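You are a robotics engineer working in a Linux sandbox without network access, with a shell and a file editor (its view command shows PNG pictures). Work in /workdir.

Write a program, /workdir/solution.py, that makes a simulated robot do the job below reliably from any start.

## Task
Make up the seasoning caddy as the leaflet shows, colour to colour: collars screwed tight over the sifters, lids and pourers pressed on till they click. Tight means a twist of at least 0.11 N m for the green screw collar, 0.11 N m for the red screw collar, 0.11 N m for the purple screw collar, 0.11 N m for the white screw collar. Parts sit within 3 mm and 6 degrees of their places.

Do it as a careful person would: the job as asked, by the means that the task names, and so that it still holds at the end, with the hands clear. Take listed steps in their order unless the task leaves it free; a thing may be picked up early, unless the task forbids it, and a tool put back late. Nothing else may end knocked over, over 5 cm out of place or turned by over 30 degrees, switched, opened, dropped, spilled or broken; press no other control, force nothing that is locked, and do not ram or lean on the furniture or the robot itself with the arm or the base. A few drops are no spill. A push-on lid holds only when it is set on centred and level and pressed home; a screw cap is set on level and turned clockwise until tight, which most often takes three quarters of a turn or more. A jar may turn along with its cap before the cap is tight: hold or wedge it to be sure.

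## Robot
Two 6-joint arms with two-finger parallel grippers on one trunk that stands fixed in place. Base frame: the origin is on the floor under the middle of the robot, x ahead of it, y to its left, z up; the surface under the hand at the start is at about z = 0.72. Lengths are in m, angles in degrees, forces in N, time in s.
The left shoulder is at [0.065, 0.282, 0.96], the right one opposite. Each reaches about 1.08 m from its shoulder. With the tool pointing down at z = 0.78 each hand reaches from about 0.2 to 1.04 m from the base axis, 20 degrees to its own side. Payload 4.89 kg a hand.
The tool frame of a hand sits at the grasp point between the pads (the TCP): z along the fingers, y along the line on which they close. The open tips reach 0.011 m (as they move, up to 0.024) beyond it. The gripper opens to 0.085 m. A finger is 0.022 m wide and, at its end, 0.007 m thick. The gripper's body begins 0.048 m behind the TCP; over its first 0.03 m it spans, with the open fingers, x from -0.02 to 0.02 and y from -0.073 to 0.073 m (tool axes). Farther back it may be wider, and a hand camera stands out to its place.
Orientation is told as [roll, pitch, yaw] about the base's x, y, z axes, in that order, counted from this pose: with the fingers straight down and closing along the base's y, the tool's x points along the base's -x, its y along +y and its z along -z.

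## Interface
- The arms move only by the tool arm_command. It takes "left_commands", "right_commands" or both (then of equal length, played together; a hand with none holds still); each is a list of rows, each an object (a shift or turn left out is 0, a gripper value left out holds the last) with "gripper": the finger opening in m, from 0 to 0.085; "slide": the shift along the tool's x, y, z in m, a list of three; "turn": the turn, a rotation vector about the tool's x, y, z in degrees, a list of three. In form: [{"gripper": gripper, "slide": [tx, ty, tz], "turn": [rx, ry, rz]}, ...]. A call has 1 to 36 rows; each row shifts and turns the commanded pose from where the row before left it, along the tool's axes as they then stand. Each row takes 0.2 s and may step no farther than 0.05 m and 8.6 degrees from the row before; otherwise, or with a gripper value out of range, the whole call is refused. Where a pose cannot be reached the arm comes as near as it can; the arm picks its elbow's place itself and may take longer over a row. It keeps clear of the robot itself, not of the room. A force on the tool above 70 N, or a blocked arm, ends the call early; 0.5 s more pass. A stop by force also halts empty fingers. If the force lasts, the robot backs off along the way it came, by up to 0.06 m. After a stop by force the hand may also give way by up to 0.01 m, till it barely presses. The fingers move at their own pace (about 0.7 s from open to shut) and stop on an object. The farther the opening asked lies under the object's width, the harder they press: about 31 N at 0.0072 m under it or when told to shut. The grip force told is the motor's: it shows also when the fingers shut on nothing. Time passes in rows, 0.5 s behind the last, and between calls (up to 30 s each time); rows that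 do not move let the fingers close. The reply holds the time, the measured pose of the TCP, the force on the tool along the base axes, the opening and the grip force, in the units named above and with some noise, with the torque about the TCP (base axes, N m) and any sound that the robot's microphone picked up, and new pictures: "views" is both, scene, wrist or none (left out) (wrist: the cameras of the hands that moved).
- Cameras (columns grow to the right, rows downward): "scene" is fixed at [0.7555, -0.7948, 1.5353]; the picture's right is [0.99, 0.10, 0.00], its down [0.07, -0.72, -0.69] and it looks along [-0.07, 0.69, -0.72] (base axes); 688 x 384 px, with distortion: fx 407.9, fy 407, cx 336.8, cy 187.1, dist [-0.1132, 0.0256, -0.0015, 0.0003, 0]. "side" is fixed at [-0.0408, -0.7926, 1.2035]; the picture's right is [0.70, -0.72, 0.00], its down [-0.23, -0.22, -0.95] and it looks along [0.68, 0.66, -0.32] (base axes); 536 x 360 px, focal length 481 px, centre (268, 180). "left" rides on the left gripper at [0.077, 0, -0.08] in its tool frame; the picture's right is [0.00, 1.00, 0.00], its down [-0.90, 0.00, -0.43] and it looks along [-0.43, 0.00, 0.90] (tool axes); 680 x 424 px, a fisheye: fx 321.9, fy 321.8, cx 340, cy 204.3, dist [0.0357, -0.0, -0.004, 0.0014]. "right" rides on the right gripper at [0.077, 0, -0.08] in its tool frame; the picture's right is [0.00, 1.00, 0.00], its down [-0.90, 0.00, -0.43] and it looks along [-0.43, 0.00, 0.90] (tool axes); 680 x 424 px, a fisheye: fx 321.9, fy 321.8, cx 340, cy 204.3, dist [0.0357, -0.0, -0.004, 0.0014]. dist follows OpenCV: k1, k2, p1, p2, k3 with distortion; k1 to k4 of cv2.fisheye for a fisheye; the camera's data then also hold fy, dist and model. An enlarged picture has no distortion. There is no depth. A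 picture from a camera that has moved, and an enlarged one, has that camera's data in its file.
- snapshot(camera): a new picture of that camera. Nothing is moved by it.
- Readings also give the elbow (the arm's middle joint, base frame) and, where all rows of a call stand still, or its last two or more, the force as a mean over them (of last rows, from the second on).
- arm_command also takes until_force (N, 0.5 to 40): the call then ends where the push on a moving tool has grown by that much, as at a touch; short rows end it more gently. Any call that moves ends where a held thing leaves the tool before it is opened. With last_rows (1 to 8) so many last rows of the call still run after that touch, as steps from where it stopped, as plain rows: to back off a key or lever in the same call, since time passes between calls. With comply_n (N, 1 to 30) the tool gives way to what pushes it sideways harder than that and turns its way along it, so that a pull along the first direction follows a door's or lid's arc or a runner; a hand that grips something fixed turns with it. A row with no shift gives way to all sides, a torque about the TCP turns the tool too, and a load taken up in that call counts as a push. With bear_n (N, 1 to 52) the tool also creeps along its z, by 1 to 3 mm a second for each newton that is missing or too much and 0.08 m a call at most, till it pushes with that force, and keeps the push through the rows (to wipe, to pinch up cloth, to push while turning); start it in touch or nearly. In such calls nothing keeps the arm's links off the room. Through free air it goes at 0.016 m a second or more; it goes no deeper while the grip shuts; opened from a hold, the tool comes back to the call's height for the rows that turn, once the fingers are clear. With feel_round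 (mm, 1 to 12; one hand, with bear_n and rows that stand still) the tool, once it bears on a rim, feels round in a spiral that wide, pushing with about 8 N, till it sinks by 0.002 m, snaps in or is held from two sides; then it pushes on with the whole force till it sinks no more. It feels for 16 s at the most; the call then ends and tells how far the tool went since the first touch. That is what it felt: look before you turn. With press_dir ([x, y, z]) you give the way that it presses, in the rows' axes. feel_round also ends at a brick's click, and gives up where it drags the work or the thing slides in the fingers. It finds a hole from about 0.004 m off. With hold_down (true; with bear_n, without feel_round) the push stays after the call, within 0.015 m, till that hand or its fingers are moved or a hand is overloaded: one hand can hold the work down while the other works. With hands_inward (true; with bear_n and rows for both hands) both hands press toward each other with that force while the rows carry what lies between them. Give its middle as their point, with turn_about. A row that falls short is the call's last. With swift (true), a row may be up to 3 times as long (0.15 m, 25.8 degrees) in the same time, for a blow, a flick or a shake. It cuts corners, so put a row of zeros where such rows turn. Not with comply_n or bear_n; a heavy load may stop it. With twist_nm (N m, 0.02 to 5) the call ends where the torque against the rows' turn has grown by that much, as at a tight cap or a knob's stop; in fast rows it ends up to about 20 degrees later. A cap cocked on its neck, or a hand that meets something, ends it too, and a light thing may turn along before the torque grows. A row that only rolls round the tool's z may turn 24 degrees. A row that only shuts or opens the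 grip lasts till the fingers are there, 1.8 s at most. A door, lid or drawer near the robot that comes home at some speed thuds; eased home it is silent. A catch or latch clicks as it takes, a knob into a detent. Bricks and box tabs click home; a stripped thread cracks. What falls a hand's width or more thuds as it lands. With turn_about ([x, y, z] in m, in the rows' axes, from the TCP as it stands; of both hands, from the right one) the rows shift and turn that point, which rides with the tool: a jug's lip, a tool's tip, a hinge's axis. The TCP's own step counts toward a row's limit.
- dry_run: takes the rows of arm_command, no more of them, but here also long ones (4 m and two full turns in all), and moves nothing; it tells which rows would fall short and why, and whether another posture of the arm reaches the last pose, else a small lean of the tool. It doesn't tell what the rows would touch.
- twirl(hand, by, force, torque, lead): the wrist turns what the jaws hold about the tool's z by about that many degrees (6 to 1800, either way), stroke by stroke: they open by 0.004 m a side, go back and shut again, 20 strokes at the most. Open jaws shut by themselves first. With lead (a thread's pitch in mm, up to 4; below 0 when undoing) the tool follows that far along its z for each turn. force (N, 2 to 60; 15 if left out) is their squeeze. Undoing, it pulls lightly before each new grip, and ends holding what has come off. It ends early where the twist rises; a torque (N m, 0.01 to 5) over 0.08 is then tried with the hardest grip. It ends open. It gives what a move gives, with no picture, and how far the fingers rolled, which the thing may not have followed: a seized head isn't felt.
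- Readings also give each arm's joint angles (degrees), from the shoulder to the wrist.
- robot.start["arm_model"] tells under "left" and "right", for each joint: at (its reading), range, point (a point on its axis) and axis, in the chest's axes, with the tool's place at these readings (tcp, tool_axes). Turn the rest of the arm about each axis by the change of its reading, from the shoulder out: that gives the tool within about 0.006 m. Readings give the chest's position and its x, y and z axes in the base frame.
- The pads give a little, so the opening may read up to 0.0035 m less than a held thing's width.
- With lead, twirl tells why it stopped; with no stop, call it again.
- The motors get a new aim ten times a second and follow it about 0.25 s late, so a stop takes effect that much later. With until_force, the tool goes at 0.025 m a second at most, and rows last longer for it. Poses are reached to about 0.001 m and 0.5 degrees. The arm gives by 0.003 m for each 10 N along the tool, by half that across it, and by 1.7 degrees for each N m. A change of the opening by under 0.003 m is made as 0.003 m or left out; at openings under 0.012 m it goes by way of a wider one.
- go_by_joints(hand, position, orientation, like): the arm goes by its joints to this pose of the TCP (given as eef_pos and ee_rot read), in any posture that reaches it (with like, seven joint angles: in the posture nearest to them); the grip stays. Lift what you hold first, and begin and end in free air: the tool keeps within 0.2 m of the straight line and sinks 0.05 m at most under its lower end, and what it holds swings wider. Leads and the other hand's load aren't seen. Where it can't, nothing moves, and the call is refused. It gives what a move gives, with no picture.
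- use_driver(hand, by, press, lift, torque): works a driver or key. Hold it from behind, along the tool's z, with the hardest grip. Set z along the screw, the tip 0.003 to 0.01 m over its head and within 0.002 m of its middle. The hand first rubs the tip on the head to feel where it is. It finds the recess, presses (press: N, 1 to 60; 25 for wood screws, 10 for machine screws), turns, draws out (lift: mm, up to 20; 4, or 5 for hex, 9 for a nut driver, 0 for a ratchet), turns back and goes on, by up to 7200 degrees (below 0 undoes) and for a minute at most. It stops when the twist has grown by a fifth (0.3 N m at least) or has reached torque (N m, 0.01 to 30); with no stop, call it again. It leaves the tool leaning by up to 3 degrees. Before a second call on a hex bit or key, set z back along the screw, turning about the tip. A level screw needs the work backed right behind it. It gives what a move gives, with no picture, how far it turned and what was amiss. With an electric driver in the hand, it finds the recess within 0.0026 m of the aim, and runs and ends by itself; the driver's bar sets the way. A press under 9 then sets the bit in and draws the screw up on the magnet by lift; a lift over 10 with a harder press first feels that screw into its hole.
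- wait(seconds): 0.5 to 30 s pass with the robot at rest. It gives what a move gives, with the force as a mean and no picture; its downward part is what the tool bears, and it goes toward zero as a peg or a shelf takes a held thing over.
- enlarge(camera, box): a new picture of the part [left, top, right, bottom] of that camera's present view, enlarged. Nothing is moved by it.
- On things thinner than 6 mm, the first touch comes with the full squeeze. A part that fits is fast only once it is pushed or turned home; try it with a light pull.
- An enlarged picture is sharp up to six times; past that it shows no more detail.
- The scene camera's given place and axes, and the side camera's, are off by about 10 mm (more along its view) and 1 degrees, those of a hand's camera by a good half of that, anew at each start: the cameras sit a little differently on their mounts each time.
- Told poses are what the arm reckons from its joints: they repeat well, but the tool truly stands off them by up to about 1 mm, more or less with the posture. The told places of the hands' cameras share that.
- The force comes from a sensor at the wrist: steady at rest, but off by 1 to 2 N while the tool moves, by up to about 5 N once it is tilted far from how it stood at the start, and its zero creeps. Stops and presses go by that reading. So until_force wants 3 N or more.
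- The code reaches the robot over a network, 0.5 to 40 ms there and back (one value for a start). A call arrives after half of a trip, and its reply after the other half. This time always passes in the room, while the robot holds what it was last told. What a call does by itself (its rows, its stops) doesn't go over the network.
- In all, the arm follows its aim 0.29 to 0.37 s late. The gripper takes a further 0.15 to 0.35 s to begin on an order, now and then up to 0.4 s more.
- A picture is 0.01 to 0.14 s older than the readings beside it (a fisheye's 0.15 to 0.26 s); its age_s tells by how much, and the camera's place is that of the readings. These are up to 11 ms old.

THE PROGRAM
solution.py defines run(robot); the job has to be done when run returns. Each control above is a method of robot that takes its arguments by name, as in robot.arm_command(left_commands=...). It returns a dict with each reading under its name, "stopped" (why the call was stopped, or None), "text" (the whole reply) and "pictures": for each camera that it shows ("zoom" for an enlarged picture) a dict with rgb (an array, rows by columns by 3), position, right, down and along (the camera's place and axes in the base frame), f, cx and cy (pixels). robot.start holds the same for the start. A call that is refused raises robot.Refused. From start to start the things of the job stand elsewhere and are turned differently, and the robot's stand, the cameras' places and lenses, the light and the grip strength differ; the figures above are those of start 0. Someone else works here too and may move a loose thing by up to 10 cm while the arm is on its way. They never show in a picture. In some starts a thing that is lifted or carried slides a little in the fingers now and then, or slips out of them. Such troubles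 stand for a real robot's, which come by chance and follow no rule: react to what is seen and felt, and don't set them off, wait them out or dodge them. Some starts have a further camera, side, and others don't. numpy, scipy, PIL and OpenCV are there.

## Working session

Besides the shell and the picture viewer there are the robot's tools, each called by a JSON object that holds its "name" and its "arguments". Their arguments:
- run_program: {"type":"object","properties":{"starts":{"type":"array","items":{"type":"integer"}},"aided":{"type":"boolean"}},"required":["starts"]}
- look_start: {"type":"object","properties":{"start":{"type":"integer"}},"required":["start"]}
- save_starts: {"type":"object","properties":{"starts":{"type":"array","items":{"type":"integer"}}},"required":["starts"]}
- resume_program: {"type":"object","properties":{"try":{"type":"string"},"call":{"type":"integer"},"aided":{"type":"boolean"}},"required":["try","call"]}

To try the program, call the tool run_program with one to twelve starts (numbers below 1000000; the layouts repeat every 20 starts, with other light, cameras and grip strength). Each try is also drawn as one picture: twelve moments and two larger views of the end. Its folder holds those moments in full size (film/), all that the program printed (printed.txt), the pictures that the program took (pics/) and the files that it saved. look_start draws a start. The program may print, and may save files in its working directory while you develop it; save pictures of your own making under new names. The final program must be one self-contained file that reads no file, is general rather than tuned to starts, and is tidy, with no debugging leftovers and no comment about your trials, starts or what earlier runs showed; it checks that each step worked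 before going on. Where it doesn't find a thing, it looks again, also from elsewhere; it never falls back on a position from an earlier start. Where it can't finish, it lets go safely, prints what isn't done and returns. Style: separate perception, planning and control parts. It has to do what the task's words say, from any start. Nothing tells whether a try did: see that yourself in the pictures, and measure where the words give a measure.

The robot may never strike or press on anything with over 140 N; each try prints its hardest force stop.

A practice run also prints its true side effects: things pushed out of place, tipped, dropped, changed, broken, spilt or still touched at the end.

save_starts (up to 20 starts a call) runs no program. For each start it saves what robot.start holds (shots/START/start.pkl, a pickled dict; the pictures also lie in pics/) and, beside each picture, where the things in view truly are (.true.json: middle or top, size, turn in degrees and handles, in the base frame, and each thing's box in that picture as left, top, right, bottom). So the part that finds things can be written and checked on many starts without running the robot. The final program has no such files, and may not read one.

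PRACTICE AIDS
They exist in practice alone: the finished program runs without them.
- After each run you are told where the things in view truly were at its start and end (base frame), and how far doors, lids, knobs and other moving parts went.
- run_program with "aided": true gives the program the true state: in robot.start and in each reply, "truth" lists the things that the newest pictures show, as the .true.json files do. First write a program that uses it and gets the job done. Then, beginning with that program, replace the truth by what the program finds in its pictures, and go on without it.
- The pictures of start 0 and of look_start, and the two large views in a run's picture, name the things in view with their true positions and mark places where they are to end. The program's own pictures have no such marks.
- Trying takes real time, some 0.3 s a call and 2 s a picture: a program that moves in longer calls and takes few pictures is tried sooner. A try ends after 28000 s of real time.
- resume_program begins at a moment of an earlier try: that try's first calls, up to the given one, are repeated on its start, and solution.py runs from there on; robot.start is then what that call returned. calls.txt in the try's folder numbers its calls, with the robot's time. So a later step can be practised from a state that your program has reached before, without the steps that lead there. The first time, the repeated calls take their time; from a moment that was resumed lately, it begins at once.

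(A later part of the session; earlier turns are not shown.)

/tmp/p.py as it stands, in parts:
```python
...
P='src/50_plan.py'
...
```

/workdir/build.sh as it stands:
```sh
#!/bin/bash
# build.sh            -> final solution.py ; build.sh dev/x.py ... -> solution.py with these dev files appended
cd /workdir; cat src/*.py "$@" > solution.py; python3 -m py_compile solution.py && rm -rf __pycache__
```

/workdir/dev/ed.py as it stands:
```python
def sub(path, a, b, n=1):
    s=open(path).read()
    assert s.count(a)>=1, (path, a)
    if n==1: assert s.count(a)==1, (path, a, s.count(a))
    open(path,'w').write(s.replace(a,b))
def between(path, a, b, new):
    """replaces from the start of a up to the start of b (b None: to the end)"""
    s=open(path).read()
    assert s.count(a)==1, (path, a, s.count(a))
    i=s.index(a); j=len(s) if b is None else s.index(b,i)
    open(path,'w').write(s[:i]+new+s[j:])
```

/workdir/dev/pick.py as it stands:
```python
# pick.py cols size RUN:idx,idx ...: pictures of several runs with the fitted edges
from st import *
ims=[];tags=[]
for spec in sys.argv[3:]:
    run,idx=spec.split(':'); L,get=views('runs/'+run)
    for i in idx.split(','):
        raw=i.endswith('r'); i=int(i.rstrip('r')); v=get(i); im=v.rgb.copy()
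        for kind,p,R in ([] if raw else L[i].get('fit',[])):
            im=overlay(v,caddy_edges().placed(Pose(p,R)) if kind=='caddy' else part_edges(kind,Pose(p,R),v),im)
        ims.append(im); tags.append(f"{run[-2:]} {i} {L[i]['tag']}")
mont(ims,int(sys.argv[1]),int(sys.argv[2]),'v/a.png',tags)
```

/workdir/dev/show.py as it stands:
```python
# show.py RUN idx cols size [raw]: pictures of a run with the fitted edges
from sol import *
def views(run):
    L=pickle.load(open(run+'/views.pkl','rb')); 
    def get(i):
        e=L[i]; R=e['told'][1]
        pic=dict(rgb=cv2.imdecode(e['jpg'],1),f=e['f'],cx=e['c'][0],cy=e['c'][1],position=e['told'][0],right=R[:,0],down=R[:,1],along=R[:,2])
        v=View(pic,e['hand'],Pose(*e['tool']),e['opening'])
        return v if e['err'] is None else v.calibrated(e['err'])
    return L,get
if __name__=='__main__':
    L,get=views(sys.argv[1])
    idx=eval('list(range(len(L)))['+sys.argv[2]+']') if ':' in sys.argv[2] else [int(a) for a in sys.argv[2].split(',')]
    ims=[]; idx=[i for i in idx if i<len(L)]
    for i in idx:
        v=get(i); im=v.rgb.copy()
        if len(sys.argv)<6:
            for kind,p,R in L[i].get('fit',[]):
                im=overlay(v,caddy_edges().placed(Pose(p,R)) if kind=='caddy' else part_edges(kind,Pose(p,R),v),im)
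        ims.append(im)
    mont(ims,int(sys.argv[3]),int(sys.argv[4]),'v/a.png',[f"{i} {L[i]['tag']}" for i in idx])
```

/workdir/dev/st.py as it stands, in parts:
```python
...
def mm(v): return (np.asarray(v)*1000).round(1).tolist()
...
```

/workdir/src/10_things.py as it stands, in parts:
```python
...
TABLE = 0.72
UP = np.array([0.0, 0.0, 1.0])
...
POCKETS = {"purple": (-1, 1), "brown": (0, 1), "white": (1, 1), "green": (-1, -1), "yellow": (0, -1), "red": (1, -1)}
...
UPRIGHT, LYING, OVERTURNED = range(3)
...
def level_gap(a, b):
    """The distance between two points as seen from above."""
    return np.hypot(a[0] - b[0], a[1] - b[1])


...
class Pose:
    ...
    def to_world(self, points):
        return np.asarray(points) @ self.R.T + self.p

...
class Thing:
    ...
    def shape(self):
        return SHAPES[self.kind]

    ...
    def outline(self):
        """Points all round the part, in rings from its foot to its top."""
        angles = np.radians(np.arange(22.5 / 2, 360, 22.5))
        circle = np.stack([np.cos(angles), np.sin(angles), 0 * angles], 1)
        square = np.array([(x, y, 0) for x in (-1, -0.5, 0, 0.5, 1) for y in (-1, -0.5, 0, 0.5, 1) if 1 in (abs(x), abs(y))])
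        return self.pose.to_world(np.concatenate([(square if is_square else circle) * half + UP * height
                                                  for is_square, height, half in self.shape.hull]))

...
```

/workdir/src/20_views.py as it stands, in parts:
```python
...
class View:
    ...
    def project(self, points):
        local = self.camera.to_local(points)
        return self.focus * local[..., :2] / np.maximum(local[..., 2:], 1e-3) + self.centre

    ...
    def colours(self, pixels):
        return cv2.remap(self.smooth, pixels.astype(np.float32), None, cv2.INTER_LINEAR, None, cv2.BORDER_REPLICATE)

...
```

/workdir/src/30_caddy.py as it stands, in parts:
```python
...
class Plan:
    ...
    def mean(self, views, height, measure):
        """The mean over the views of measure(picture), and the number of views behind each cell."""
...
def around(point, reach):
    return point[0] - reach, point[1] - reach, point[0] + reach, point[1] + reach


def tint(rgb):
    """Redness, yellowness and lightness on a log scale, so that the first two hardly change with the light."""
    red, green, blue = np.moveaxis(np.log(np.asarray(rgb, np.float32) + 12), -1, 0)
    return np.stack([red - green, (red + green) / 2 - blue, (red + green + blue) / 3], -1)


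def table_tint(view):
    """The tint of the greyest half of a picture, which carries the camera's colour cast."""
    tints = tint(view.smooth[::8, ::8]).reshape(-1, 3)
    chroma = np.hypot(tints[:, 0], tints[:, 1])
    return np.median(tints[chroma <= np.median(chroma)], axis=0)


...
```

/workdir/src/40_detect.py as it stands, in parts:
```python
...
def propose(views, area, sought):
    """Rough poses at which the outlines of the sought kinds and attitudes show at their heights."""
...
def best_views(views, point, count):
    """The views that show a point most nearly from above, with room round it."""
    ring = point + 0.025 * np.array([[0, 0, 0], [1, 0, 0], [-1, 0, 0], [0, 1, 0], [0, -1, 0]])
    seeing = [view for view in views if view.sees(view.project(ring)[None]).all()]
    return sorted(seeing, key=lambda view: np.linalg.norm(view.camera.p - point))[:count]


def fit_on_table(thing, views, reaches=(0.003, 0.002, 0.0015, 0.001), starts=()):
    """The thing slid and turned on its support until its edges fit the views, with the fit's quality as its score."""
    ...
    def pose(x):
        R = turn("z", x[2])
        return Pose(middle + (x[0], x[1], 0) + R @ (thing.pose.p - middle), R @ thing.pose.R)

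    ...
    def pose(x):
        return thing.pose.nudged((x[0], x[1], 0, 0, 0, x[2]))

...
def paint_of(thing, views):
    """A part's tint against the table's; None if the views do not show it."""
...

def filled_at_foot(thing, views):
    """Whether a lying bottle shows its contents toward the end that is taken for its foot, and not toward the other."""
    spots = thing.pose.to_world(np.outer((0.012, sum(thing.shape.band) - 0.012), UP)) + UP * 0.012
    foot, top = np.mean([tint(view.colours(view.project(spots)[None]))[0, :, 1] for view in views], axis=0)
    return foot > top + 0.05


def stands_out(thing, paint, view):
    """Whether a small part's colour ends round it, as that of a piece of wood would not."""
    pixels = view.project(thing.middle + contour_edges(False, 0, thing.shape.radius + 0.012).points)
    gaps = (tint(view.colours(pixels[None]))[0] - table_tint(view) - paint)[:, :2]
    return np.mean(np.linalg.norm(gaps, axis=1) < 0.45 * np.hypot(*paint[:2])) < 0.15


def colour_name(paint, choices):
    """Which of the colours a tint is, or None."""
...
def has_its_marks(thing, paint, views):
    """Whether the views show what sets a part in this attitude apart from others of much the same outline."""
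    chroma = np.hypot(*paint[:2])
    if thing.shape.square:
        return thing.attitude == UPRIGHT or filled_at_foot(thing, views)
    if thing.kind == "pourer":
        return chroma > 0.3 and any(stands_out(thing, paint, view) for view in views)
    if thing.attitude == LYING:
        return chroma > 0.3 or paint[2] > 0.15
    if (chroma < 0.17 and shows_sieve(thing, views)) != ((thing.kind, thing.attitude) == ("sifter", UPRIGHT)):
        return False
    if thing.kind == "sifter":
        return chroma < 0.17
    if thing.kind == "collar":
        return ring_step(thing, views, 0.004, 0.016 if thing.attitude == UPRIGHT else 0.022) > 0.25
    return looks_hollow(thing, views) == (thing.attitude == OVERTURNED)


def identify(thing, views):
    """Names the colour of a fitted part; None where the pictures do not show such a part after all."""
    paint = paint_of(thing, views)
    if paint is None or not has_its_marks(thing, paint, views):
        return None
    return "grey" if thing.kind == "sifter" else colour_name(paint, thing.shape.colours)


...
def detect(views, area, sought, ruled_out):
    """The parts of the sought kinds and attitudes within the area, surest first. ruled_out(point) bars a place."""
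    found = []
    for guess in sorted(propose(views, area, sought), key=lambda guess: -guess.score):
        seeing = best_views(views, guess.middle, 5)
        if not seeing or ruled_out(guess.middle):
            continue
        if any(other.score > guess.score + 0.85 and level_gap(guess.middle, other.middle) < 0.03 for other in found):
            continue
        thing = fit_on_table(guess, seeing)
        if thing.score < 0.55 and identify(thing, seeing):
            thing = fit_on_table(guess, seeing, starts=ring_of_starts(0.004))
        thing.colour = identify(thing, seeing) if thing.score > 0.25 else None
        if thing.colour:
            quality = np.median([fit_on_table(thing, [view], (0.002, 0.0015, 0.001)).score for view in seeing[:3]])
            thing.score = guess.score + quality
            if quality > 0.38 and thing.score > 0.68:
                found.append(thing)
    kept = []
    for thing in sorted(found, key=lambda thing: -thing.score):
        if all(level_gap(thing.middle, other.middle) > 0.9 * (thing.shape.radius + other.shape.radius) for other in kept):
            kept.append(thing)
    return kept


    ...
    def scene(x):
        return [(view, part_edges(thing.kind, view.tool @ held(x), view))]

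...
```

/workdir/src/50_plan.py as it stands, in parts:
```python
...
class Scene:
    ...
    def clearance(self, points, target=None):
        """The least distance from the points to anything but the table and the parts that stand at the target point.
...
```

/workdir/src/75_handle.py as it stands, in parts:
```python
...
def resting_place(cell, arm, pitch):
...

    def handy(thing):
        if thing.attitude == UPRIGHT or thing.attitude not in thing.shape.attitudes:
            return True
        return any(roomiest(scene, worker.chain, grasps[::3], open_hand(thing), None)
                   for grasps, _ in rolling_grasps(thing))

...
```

View /workdir/v/a.png

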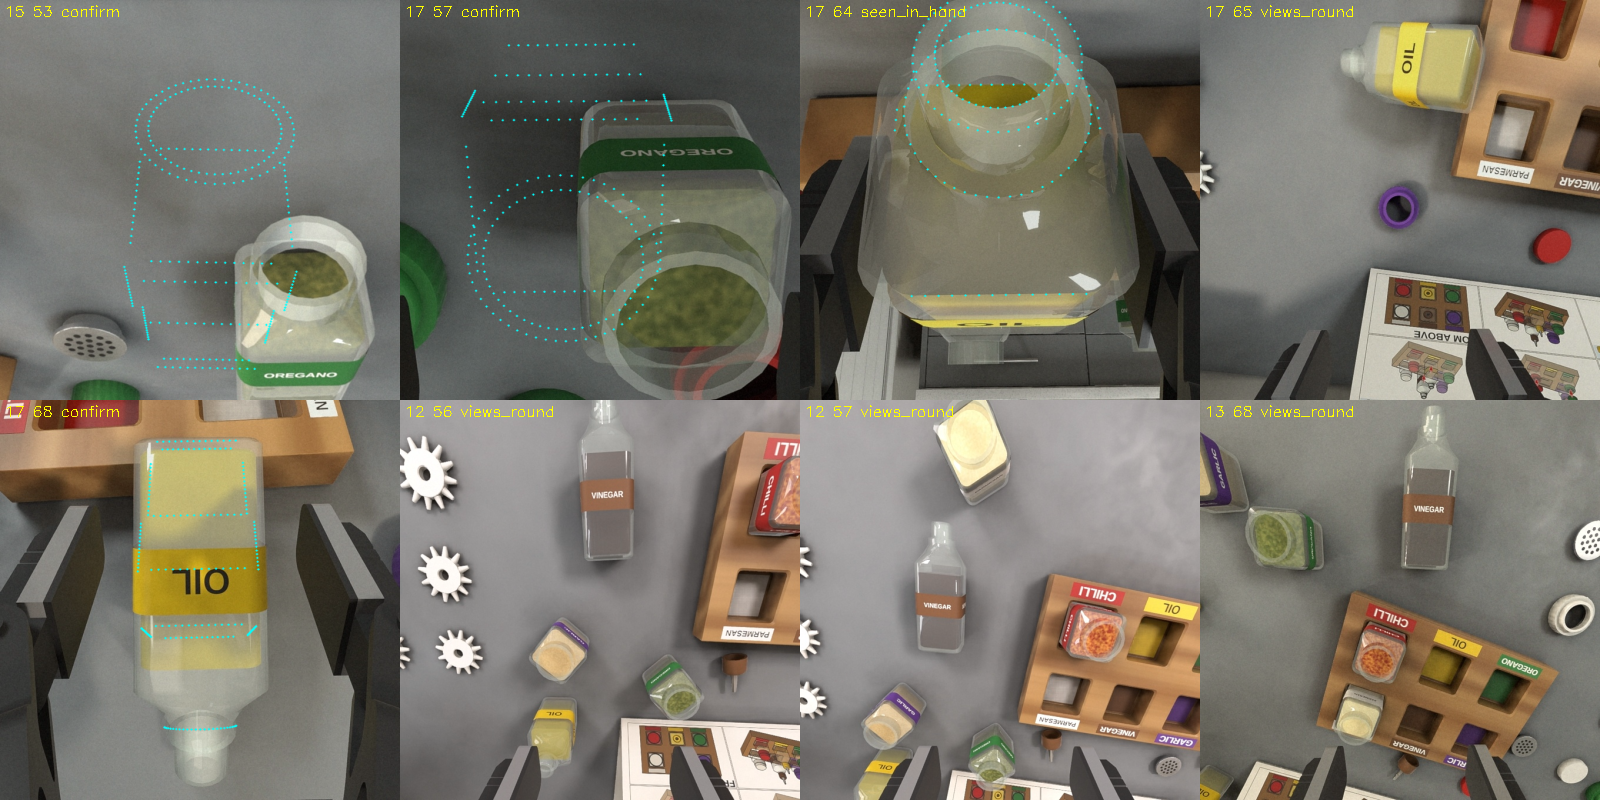

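```bash
cd /workdir; export PYTHONPATH=$PYTHONPATH:dev; cat > dev/t22.py <<'EOF'
from st import *
A=('up','ly','ov')
for spec in '026_start12,56,3,0.564,-0.396 026_start13,68,3,0.468,-0.236 026_start14,68,3,0.559,-0.421 026_start13,32,3,0.468,-0.236 026_start13,50,3,0.468,-0.236 026_start14,32,3,0.436,0.053 026_start14,50,3,0.664,-0.356'.split():
    run,a,n,x,y=spec.split(','); L,get=views('runs/'+run); V=[get(i) for i in range(int(a),int(a)+int(n))]; p=np.array([float(x),float(y),TABLE]); print(spec)
    for g in propose(V,around(p,.12),[('jar',LYING),('cruet',LYING)]):
        if level_gap(g.middle,p)>.04: continue
        S=best_views(V,g.middle,5)
        if not S: continue
        t=fit_on_table(g,S); q=np.median([fit_on_table(t,[v],(0.002,0.0015,0.001)).score for v in S[:3]]); P=paint_of(t,S)
        spots = t.pose.to_world(np.outer((0.012, sum(t.shape.band) - 0.012), UP)) + UP * 0.012
        ft=np.mean([tint(v.colours(v.project(spots)[None]))[0]-table_tint(v) for v in S],axis=0)
        if t.score>.3: print('   ',t.kind,mm(t.middle)[:2],round(np.degrees(t.heading)),'g %.2f fit %.2f q %.2f'%(g.score,t.score,q),identify(t,S),None if P is None else P.astype(float).round(2),len(S),ft.astype(float).round(2).tolist())
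EOF
python3 dev/t22.py; grep -B8 -A8 "left the tool" runs/026_start12/trace.txt | cut -c1-220
```

```text
026_start12,56,3,0.564,-0.396
    jar [574.9, -394.6] 4 g 0.52 fit 0.34 q 0.34 None [ 0.31  0.41 -0.26] 3 [[0.01, 0.03, -0.03], [0.06, 0.06, -0.3]]
    jar [579.1, -394.4] -176 g 0.52 fit 0.36 q 0.38 None [ 0.31  0.41 -0.26] 3 [[0.06, 0.06, -0.3], [0.01, 0.03, -0.03]]
    cruet [564.0, -396.0] -172 g 0.51 fit 0.41 q 0.38 None [ 0.29  0.37 -0.27] 3 [[0.06, 0.06, -0.31], [-0.0, 0.02, 0.02]]
    cruet [591.4, -393.1] 5 g 0.50 fit 0.34 q 0.34 None [ 0.29  0.37 -0.25] 3 [[-0.0, 0.02, 0.03], [0.06, 0.06, -0.3]]
    jar [579.1, -394.4] -176 g 0.52 fit 0.36 q 0.38 None [ 0.31  0.41 -0.26] 3 [[0.06, 0.06, -0.3], [0.01, 0.03, -0.03]]
    jar [574.9, -394.6] 4 g 0.52 fit 0.34 q 0.35 None [ 0.31  0.41 -0.26] 3 [[0.01, 0.03, -0.03], [0.06, 0.06, -0.3]]
    cruet [591.4, -393.1] 5 g 0.51 fit 0.33 q 0.34 None [ 0.29  0.37 -0.25] 3 [[-0.0, 0.02, 0.03], [0.06, 0.06, -0.3]]
    cruet [564.0, -396.0] -172 g 0.50 fit 0.40 q 0.38 None [ 0.29  0.37 -0.27] 3 [[0.06, 0.06, -0.31], [-0.0, 0.02, 0.03]]
026_start13,68,3,0.468,-0.236
    jar [479.1, -232.9] 18 g 0.59 fit 0.35 q 0.37 None [ 0.3   0.39 -0.29] 3 [[0.01, 0.03, 0.02], [0.06, 0.05, -0.28]]
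    cruet [468.5, -236.7] -161 g 0.54 fit 0.48 q 0.54 None [ 0.27  0.33 -0.28] 3 [[0.04, 0.05, -0.27], [0.0, 0.02, 0.05]]
    cruet [494.8, -227.8] 18 g 0.54 fit 0.35 q 0.36 None [ 0.28  0.34 -0.28] 3 [[0.0, 0.02, 0.07], [0.05, 0.05, -0.27]]
    jar [483.0, -231.7] -163 g 0.59 fit 0.39 q 0.41 None [ 0.31  0.38 -0.29] 3 [[0.06, 0.05, -0.28], [0.01, 0.03, 0.02]]
    jar [462.3, -238.4] -162 g 0.37 fit 0.31 q 0.36 None [ 0.05  0.06 -0.15] 3 [[0.22, 0.29, -0.33], [-0.0, 0.02, 0.28]]
    cruet [494.8, -227.8] 18 g 0.54 fit 0.36 q 0.36 None [ 0.28  0.34 -0.28] 3 [[0.0, 0.02, 0.07], [0.05, 0.05, -0.27]]
    cruet [468.5, -236.7] -161 g 0.54 fit 0.48 q 0.54 None [ 0.27  0.33 -0.27] 3 [[0.04, 0.05, -0.27], [0.0, 0.02, 0.05]]
026_start14,68,3,0.559,-0.421
    jar [574.2, -423.7] 169 g 0.66 fit 0.31 q 0.38 None [0.09 1.   0.22] 3 [[0.07, 0.48, 0.2], [0.03, 0.19, 0.14]]
    cruet [585.9, -425.7] -10 g 0.67 fit 0.30 q 0.31 None [0.09 0.98 0.22] 3 [[-0.0, 0.04, 0.12], [0.07, 0.48, 0.19]]
    cruet [558.8, -420.9] 170 g 0.65 fit 0.41 q 0.46 yellow [0.09 0.98 0.21] 3 [[0.07, 0.48, 0.19], [0.0, 0.04, 0.12]]
    jar [569.7, -422.9] -9 g 0.66 fit 0.33 q 0.33 None [0.09 1.01 0.22] 3 [[0.02, 0.15, 0.13], [0.07, 0.48, 0.2]]
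    cruet [558.8, -420.9] 170 g 0.67 fit 0.41 q 0.46 yellow [0.09 0.98 0.21] 3 [[0.07, 0.48, 0.19], [0.0, 0.04, 0.12]]
    cruet [585.9, -425.7] -10 g 0.65 fit 0.31 q 0.32 None [0.09 0.98 0.22] 3 [[-0.0, 0.04, 0.12], [0.07, 0.48, 0.19]]
026_start13,32,3,0.468,-0.236
    jar [463.6, -237.6] 10 g 0.67 fit 0.38 q 0.39 None [0.03 0.03 0.55] 3 [[-0.02, 0.02, 0.27], [0.05, 0.24, 0.32]]
    cruet [451.0, -239.8] -170 g 0.69 fit 0.40 q 0.39 None [0.03 0.03 0.53] 3 [[0.05, 0.24, 0.31], [-0.01, 0.02, 0.28]]
    cruet [479.5, -235.0] 9 g 0.65 fit 0.34 q 0.37 None [0.03 0.03 0.52] 3 [[-0.01, 0.02, 0.28], [0.05, 0.24, 0.31]]
    jar [467.7, -236.8] -170 g 0.67 fit 0.60 q 0.53 white [0.03 0.03 0.54] 3 [[0.05, 0.24, 0.32], [-0.02, 0.02, 0.27]]
    jar [488.4, -233.4] -170 g 0.45 fit 0.33 q 0.35 None [0.05 0.23 0.35] 3 [[0.02, 0.02, -0.27], [0.04, 0.14, 0.37]]
    cruet [479.5, -235.0] 9 g 0.69 fit 0.34 q 0.37 None [0.03 0.03 0.52] 3 [[-0.02, 0.02, 0.28], [0.05, 0.24, 0.31]]
    cruet [451.0, -239.8] -170 g 0.65 fit 0.39 q 0.40 None [0.03 0.03 0.53] 3 [[0.05, 0.24, 0.31], [-0.01, 0.02, 0.28]]
026_start13,50,3,0.468,-0.236
    jar [463.7, -237.7] 18 g 0.65 fit 0.35 q 0.39 None [ 0.98  0.52 -0.28] 3 [[-0.01, 0.02, 0.33], [0.31, 0.34, -0.05]]
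    jar [488.1, -230.1] -163 g 0.43 fit 0.36 q 0.43 None [0.29 0.32 0.  ] 3 [[0.01, 0.01, -0.24], [0.59, 0.38, -0.12]]
    cruet [452.4, -241.7] -160 g 0.63 fit 0.33 q 0.39 None [ 0.89  0.48 -0.26] 3 [[0.29, 0.32, -0.04], [-0.01, 0.02, 0.33]]
    cruet [479.2, -232.9] 17 g 0.63 fit 0.31 q 0.31 None [ 0.85  0.48 -0.25] 3 [[-0.01, 0.02, 0.33], [0.29, 0.32, -0.03]]
    jar [467.7, -236.5] -163 g 0.65 fit 0.52 q 0.55 red [ 0.98  0.53 -0.29] 3 [[0.3, 0.33, -0.02], [-0.01, 0.03, 0.31]]
    cruet [479.2, -232.9] 17 g 0.63 fit 0.31 q 0.31 None [ 0.85  0.48 -0.25] 3 [[-0.01, 0.02, 0.33], [0.29, 0.32, -0.03]]
    cruet [452.4, -241.7] -160 g 0.63 fit 0.33 q 0.39 None [ 0.89  0.48 -0.26] 3 [[0.29, 0.32, -0.04], [-0.01, 0.02, 0.33]]
026_start14,32,3,0.436,0.053
    jar [436.0, 51.8] -136 g 0.59 fit 0.55 q 0.50 purple [ 0.3  -0.39 -0.05] 3 [[0.09, 0.27, 0.34], [-0.02, 0.02, 0.37]]
    cruet [423.6, 40.3] -137 g 0.61 fit 0.32 q 0.35 None [ 0.25 -0.33 -0.01] 3 [[0.1, 0.26, 0.33], [-0.02, 0.02, 0.32]]
    jar [432.8, 48.8] 44 g 0.59 fit 0.36 q 0.32 None [ 0.29 -0.38 -0.04] 3 [[-0.02, 0.03, 0.37], [0.09, 0.27, 0.33]]
026_start14,50,3,0.664,-0.356
    jar [664.1, -356.3] 73 g 0.58 fit 0.55 q 0.57 green [-0.54  0.24 -0.16] 3 [[0.0, 0.24, 0.24], [-0.01, 0.04, 0.36]]
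    cruet [660.6, -367.6] -107 g 0.57 fit 0.31 q 0.34 None [-0.45  0.22 -0.14] 3 [[-0.02, 0.03, 0.35], [0.0, 0.24, 0.21]]
    cruet [654.0, -388.6] -108 g 0.38 fit 0.31 q 0.35 yellow [-0.    0.23  0.17] 3 [[-0.1, 0.17, 0.01], [0.02, 0.03, -0.08]]
    jar [665.4, -351.9] -107 g 0.58 fit 0.39 q 0.41 None [-0.53  0.23 -0.16] 3 [[-0.01, 0.04, 0.35], [0.0, 0.24, 0.24]]
    cruet [660.6, -367.6] -107 g 0.56 fit 0.31 q 0.34 None [-0.45  0.22 -0.14] 3 [[-0.02, 0.03, 0.35], [0.0, 0.24, 0.21]]
calibrate [-2.4, -1.1, 6.4] [ 0.34 -0.15  0.09] [615.4, -150.6, 720.0] -90.13 q 0.95
  loose 20 ['brown pourer(l) 0.737 -0.226 0.81', 'brown cruet 0.647 -0.343 1.10', 'yellow pourer(l) 0.730 0.035 1.11', 'yellow cruet 0.823 -0.448 1.14', 'white jar 0.483 -0.453 1.24', 'purple jar 0.721 -0.439 1.25', 'whi
STATE s_survey 138.2
# 138.2 take right white jar ([493.2, -455.5, 779.7], -16, 'lean', 55)
 pic 28 table white jar [483.4, -452.2, 720.0] d [0.8, 0.3] -0.3 q 0.85
 pic 29 table white jar [483.1, -452.0, 720.0] d [-0.4, 0.2] 0.0 q 0.85
 pic 30 hand white jar [-42.1, 0.0, 43.1] d [-0.2, 0.0, 0.0] [-0.0, 0.0, 0.1] q 0.9 w 0.048
# 158.2 put_down right -1.5707963267948966
    162.5 arm_command {} [469.5, -377.1, 818.9] F [1.2, -0.3, -0.7] T [0.06, 0.15, -0.02] w 0.0392 ['stopped in row 11 (right hand): the held thing left the tool']
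# 162.5 recover the right arm was stopped: stopped in row 11 (right hand): the held thing left the tool; the commanded pose is now the measured one jar white
# 164.0 look_round white jar
  loose 20 ['red lid 0.350 -0.271 0.72', 'red jar 0.369 -0.309 1.32', 'brown pourer(l) 0.737 -0.226 0.81', 'brown cruet 0.647 -0.343 1.10', 'yellow pourer(l) 0.730 0.035 1.11', 'yellow cruet 0.823 -0.448 1.14', 'purple j
# 174.1 take right red jar ([374.9, -299.8, 779.7], 57, 'lean', 55)
 pic 34 table red jar [369.0, -308.8, 720.0] d [0.1, 0.3] -0.0 q 0.93
 pic 35 table red jar [369.0, -308.5, 720.0] d [-0.0, 0.3] -0.0 q 0.94
 pic 36 hand red jar [-42.6, 0.0, 43.4] d [0.0, 0.0, -0.0] [0.0, -0.0, 0.4] q 0.92 w 0.048
# 204.3 put_down right -1.5707963267948966
 pic 37 hand red jar [-42.6, 0.2, 43.4] d [-0.0, 0.2, 0.0] [-0.0, 0.0, -0.1] q 0.73 w 0.048
```

```bash
cd /workdir; export PYTHONPATH=$PYTHONPATH:dev; python3 - <<'EOF'
from ed import *
between('src/40_detect.py','def filled_at_foot','def stands_out','''def filled_at_foot(thing, views):
    """Whether a lying bottle shows its contents, yellower or darker than empty glass, toward its supposed foot."""
    spots = thing.pose.to_world(np.outer((0.012, sum(thing.shape.band) - 0.012), UP)) + UP * 0.012
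    foot, top = np.mean([tint(view.colours(view.project(spots)[None]))[0] for view in views], axis=0) @ (0, 1, -0.3)
    return foot > top + 0.05


''')
sub('src/40_detect.py','''        return thing.attitude == UPRIGHT or filled_at_foot(thing, views)
''','''        return thing.attitude == UPRIGHT or (colour_name(paint, POCKETS) in thing.shape.colours
                                             and filled_at_foot(thing, views))
''')
sub('src/40_detect.py','''            if quality > 0.38 and thing.score > 0.68:''','''            if quality > (0.32 if thing.shape.square and thing.attitude == LYING else 0.38) and thing.score > 0.68:''')
sub('src/75_handle.py','''    def handy(thing):
''','''    def handy(thing):
        if scene.clearance(thing.outline()) < 0.012:
            return False
''')
EOF
sed -n '/def filled_at_foot/,/def stands_out/p' src/40_detect.py
python3 dev/t17.py 026_start12,56,3,0.564,-0.396 026_start13,68,3,0.468,-0.236 | grep -v '^   '; python3 dev/t17.py 026_start12,31,3,0.448,-0.374; python3 dev/pick.py 3 500 026_start12:31,32,33
```

```text
def filled_at_foot(thing, views):
    """Whether a lying bottle shows its contents, yellower or darker than empty glass, toward its supposed foot."""
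    spots = thing.pose.to_world(np.outer((0.012, sum(thing.shape.band) - 0.012), UP)) + UP * 0.012
    foot, top = np.mean([tint(view.colours(view.project(spots)[None]))[0] for view in views], axis=0) @ (0, 1, -0.3)
    return foot > top + 0.05


def stands_out(thing, paint, view):
026_start12,56,3,0.564,-0.396 27.1 ['white jar/up 0.448 -0.374 1.35', 'purple jar/up 0.721 -0.439 1.19', 'brown cruet/ly 0.564 -0.396 0.90', 'brown cruet/up 0.571 -0.241 0.72']
026_start13,68,3,0.468,-0.236 28.3 ['green jar/up 0.552 -0.353 1.34', 'brown cruet/ly 0.468 -0.237 1.08', 'red jar/up 0.621 -0.232 0.80']
026_start12,31,3,0.448,-0.374 21.2 ['red jar/up 0.369 -0.309 1.30', 'red lid/up 0.350 -0.271 0.69']
```

View /workdir/v/a.png

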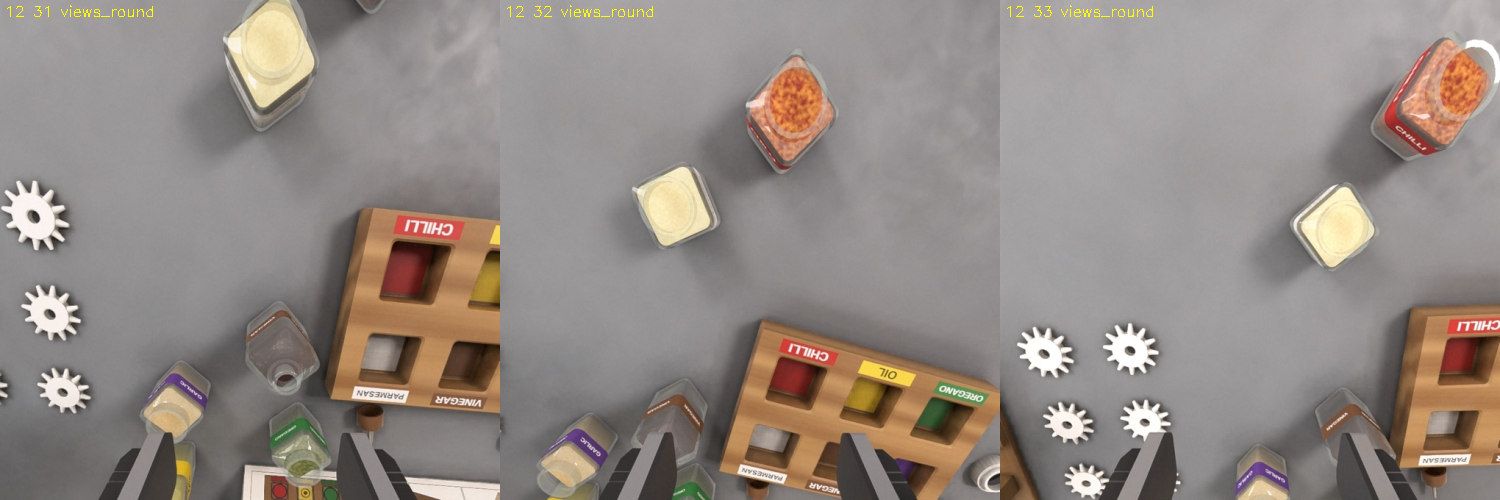

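```bash
cd /workdir; rm -rf old/src_d; cp -r src old/src_d; ./build.sh dev/hook.py; df -h /workdir | tail -1
```

```text
/dev/vda        252G  7.4G   74G  10% /
```

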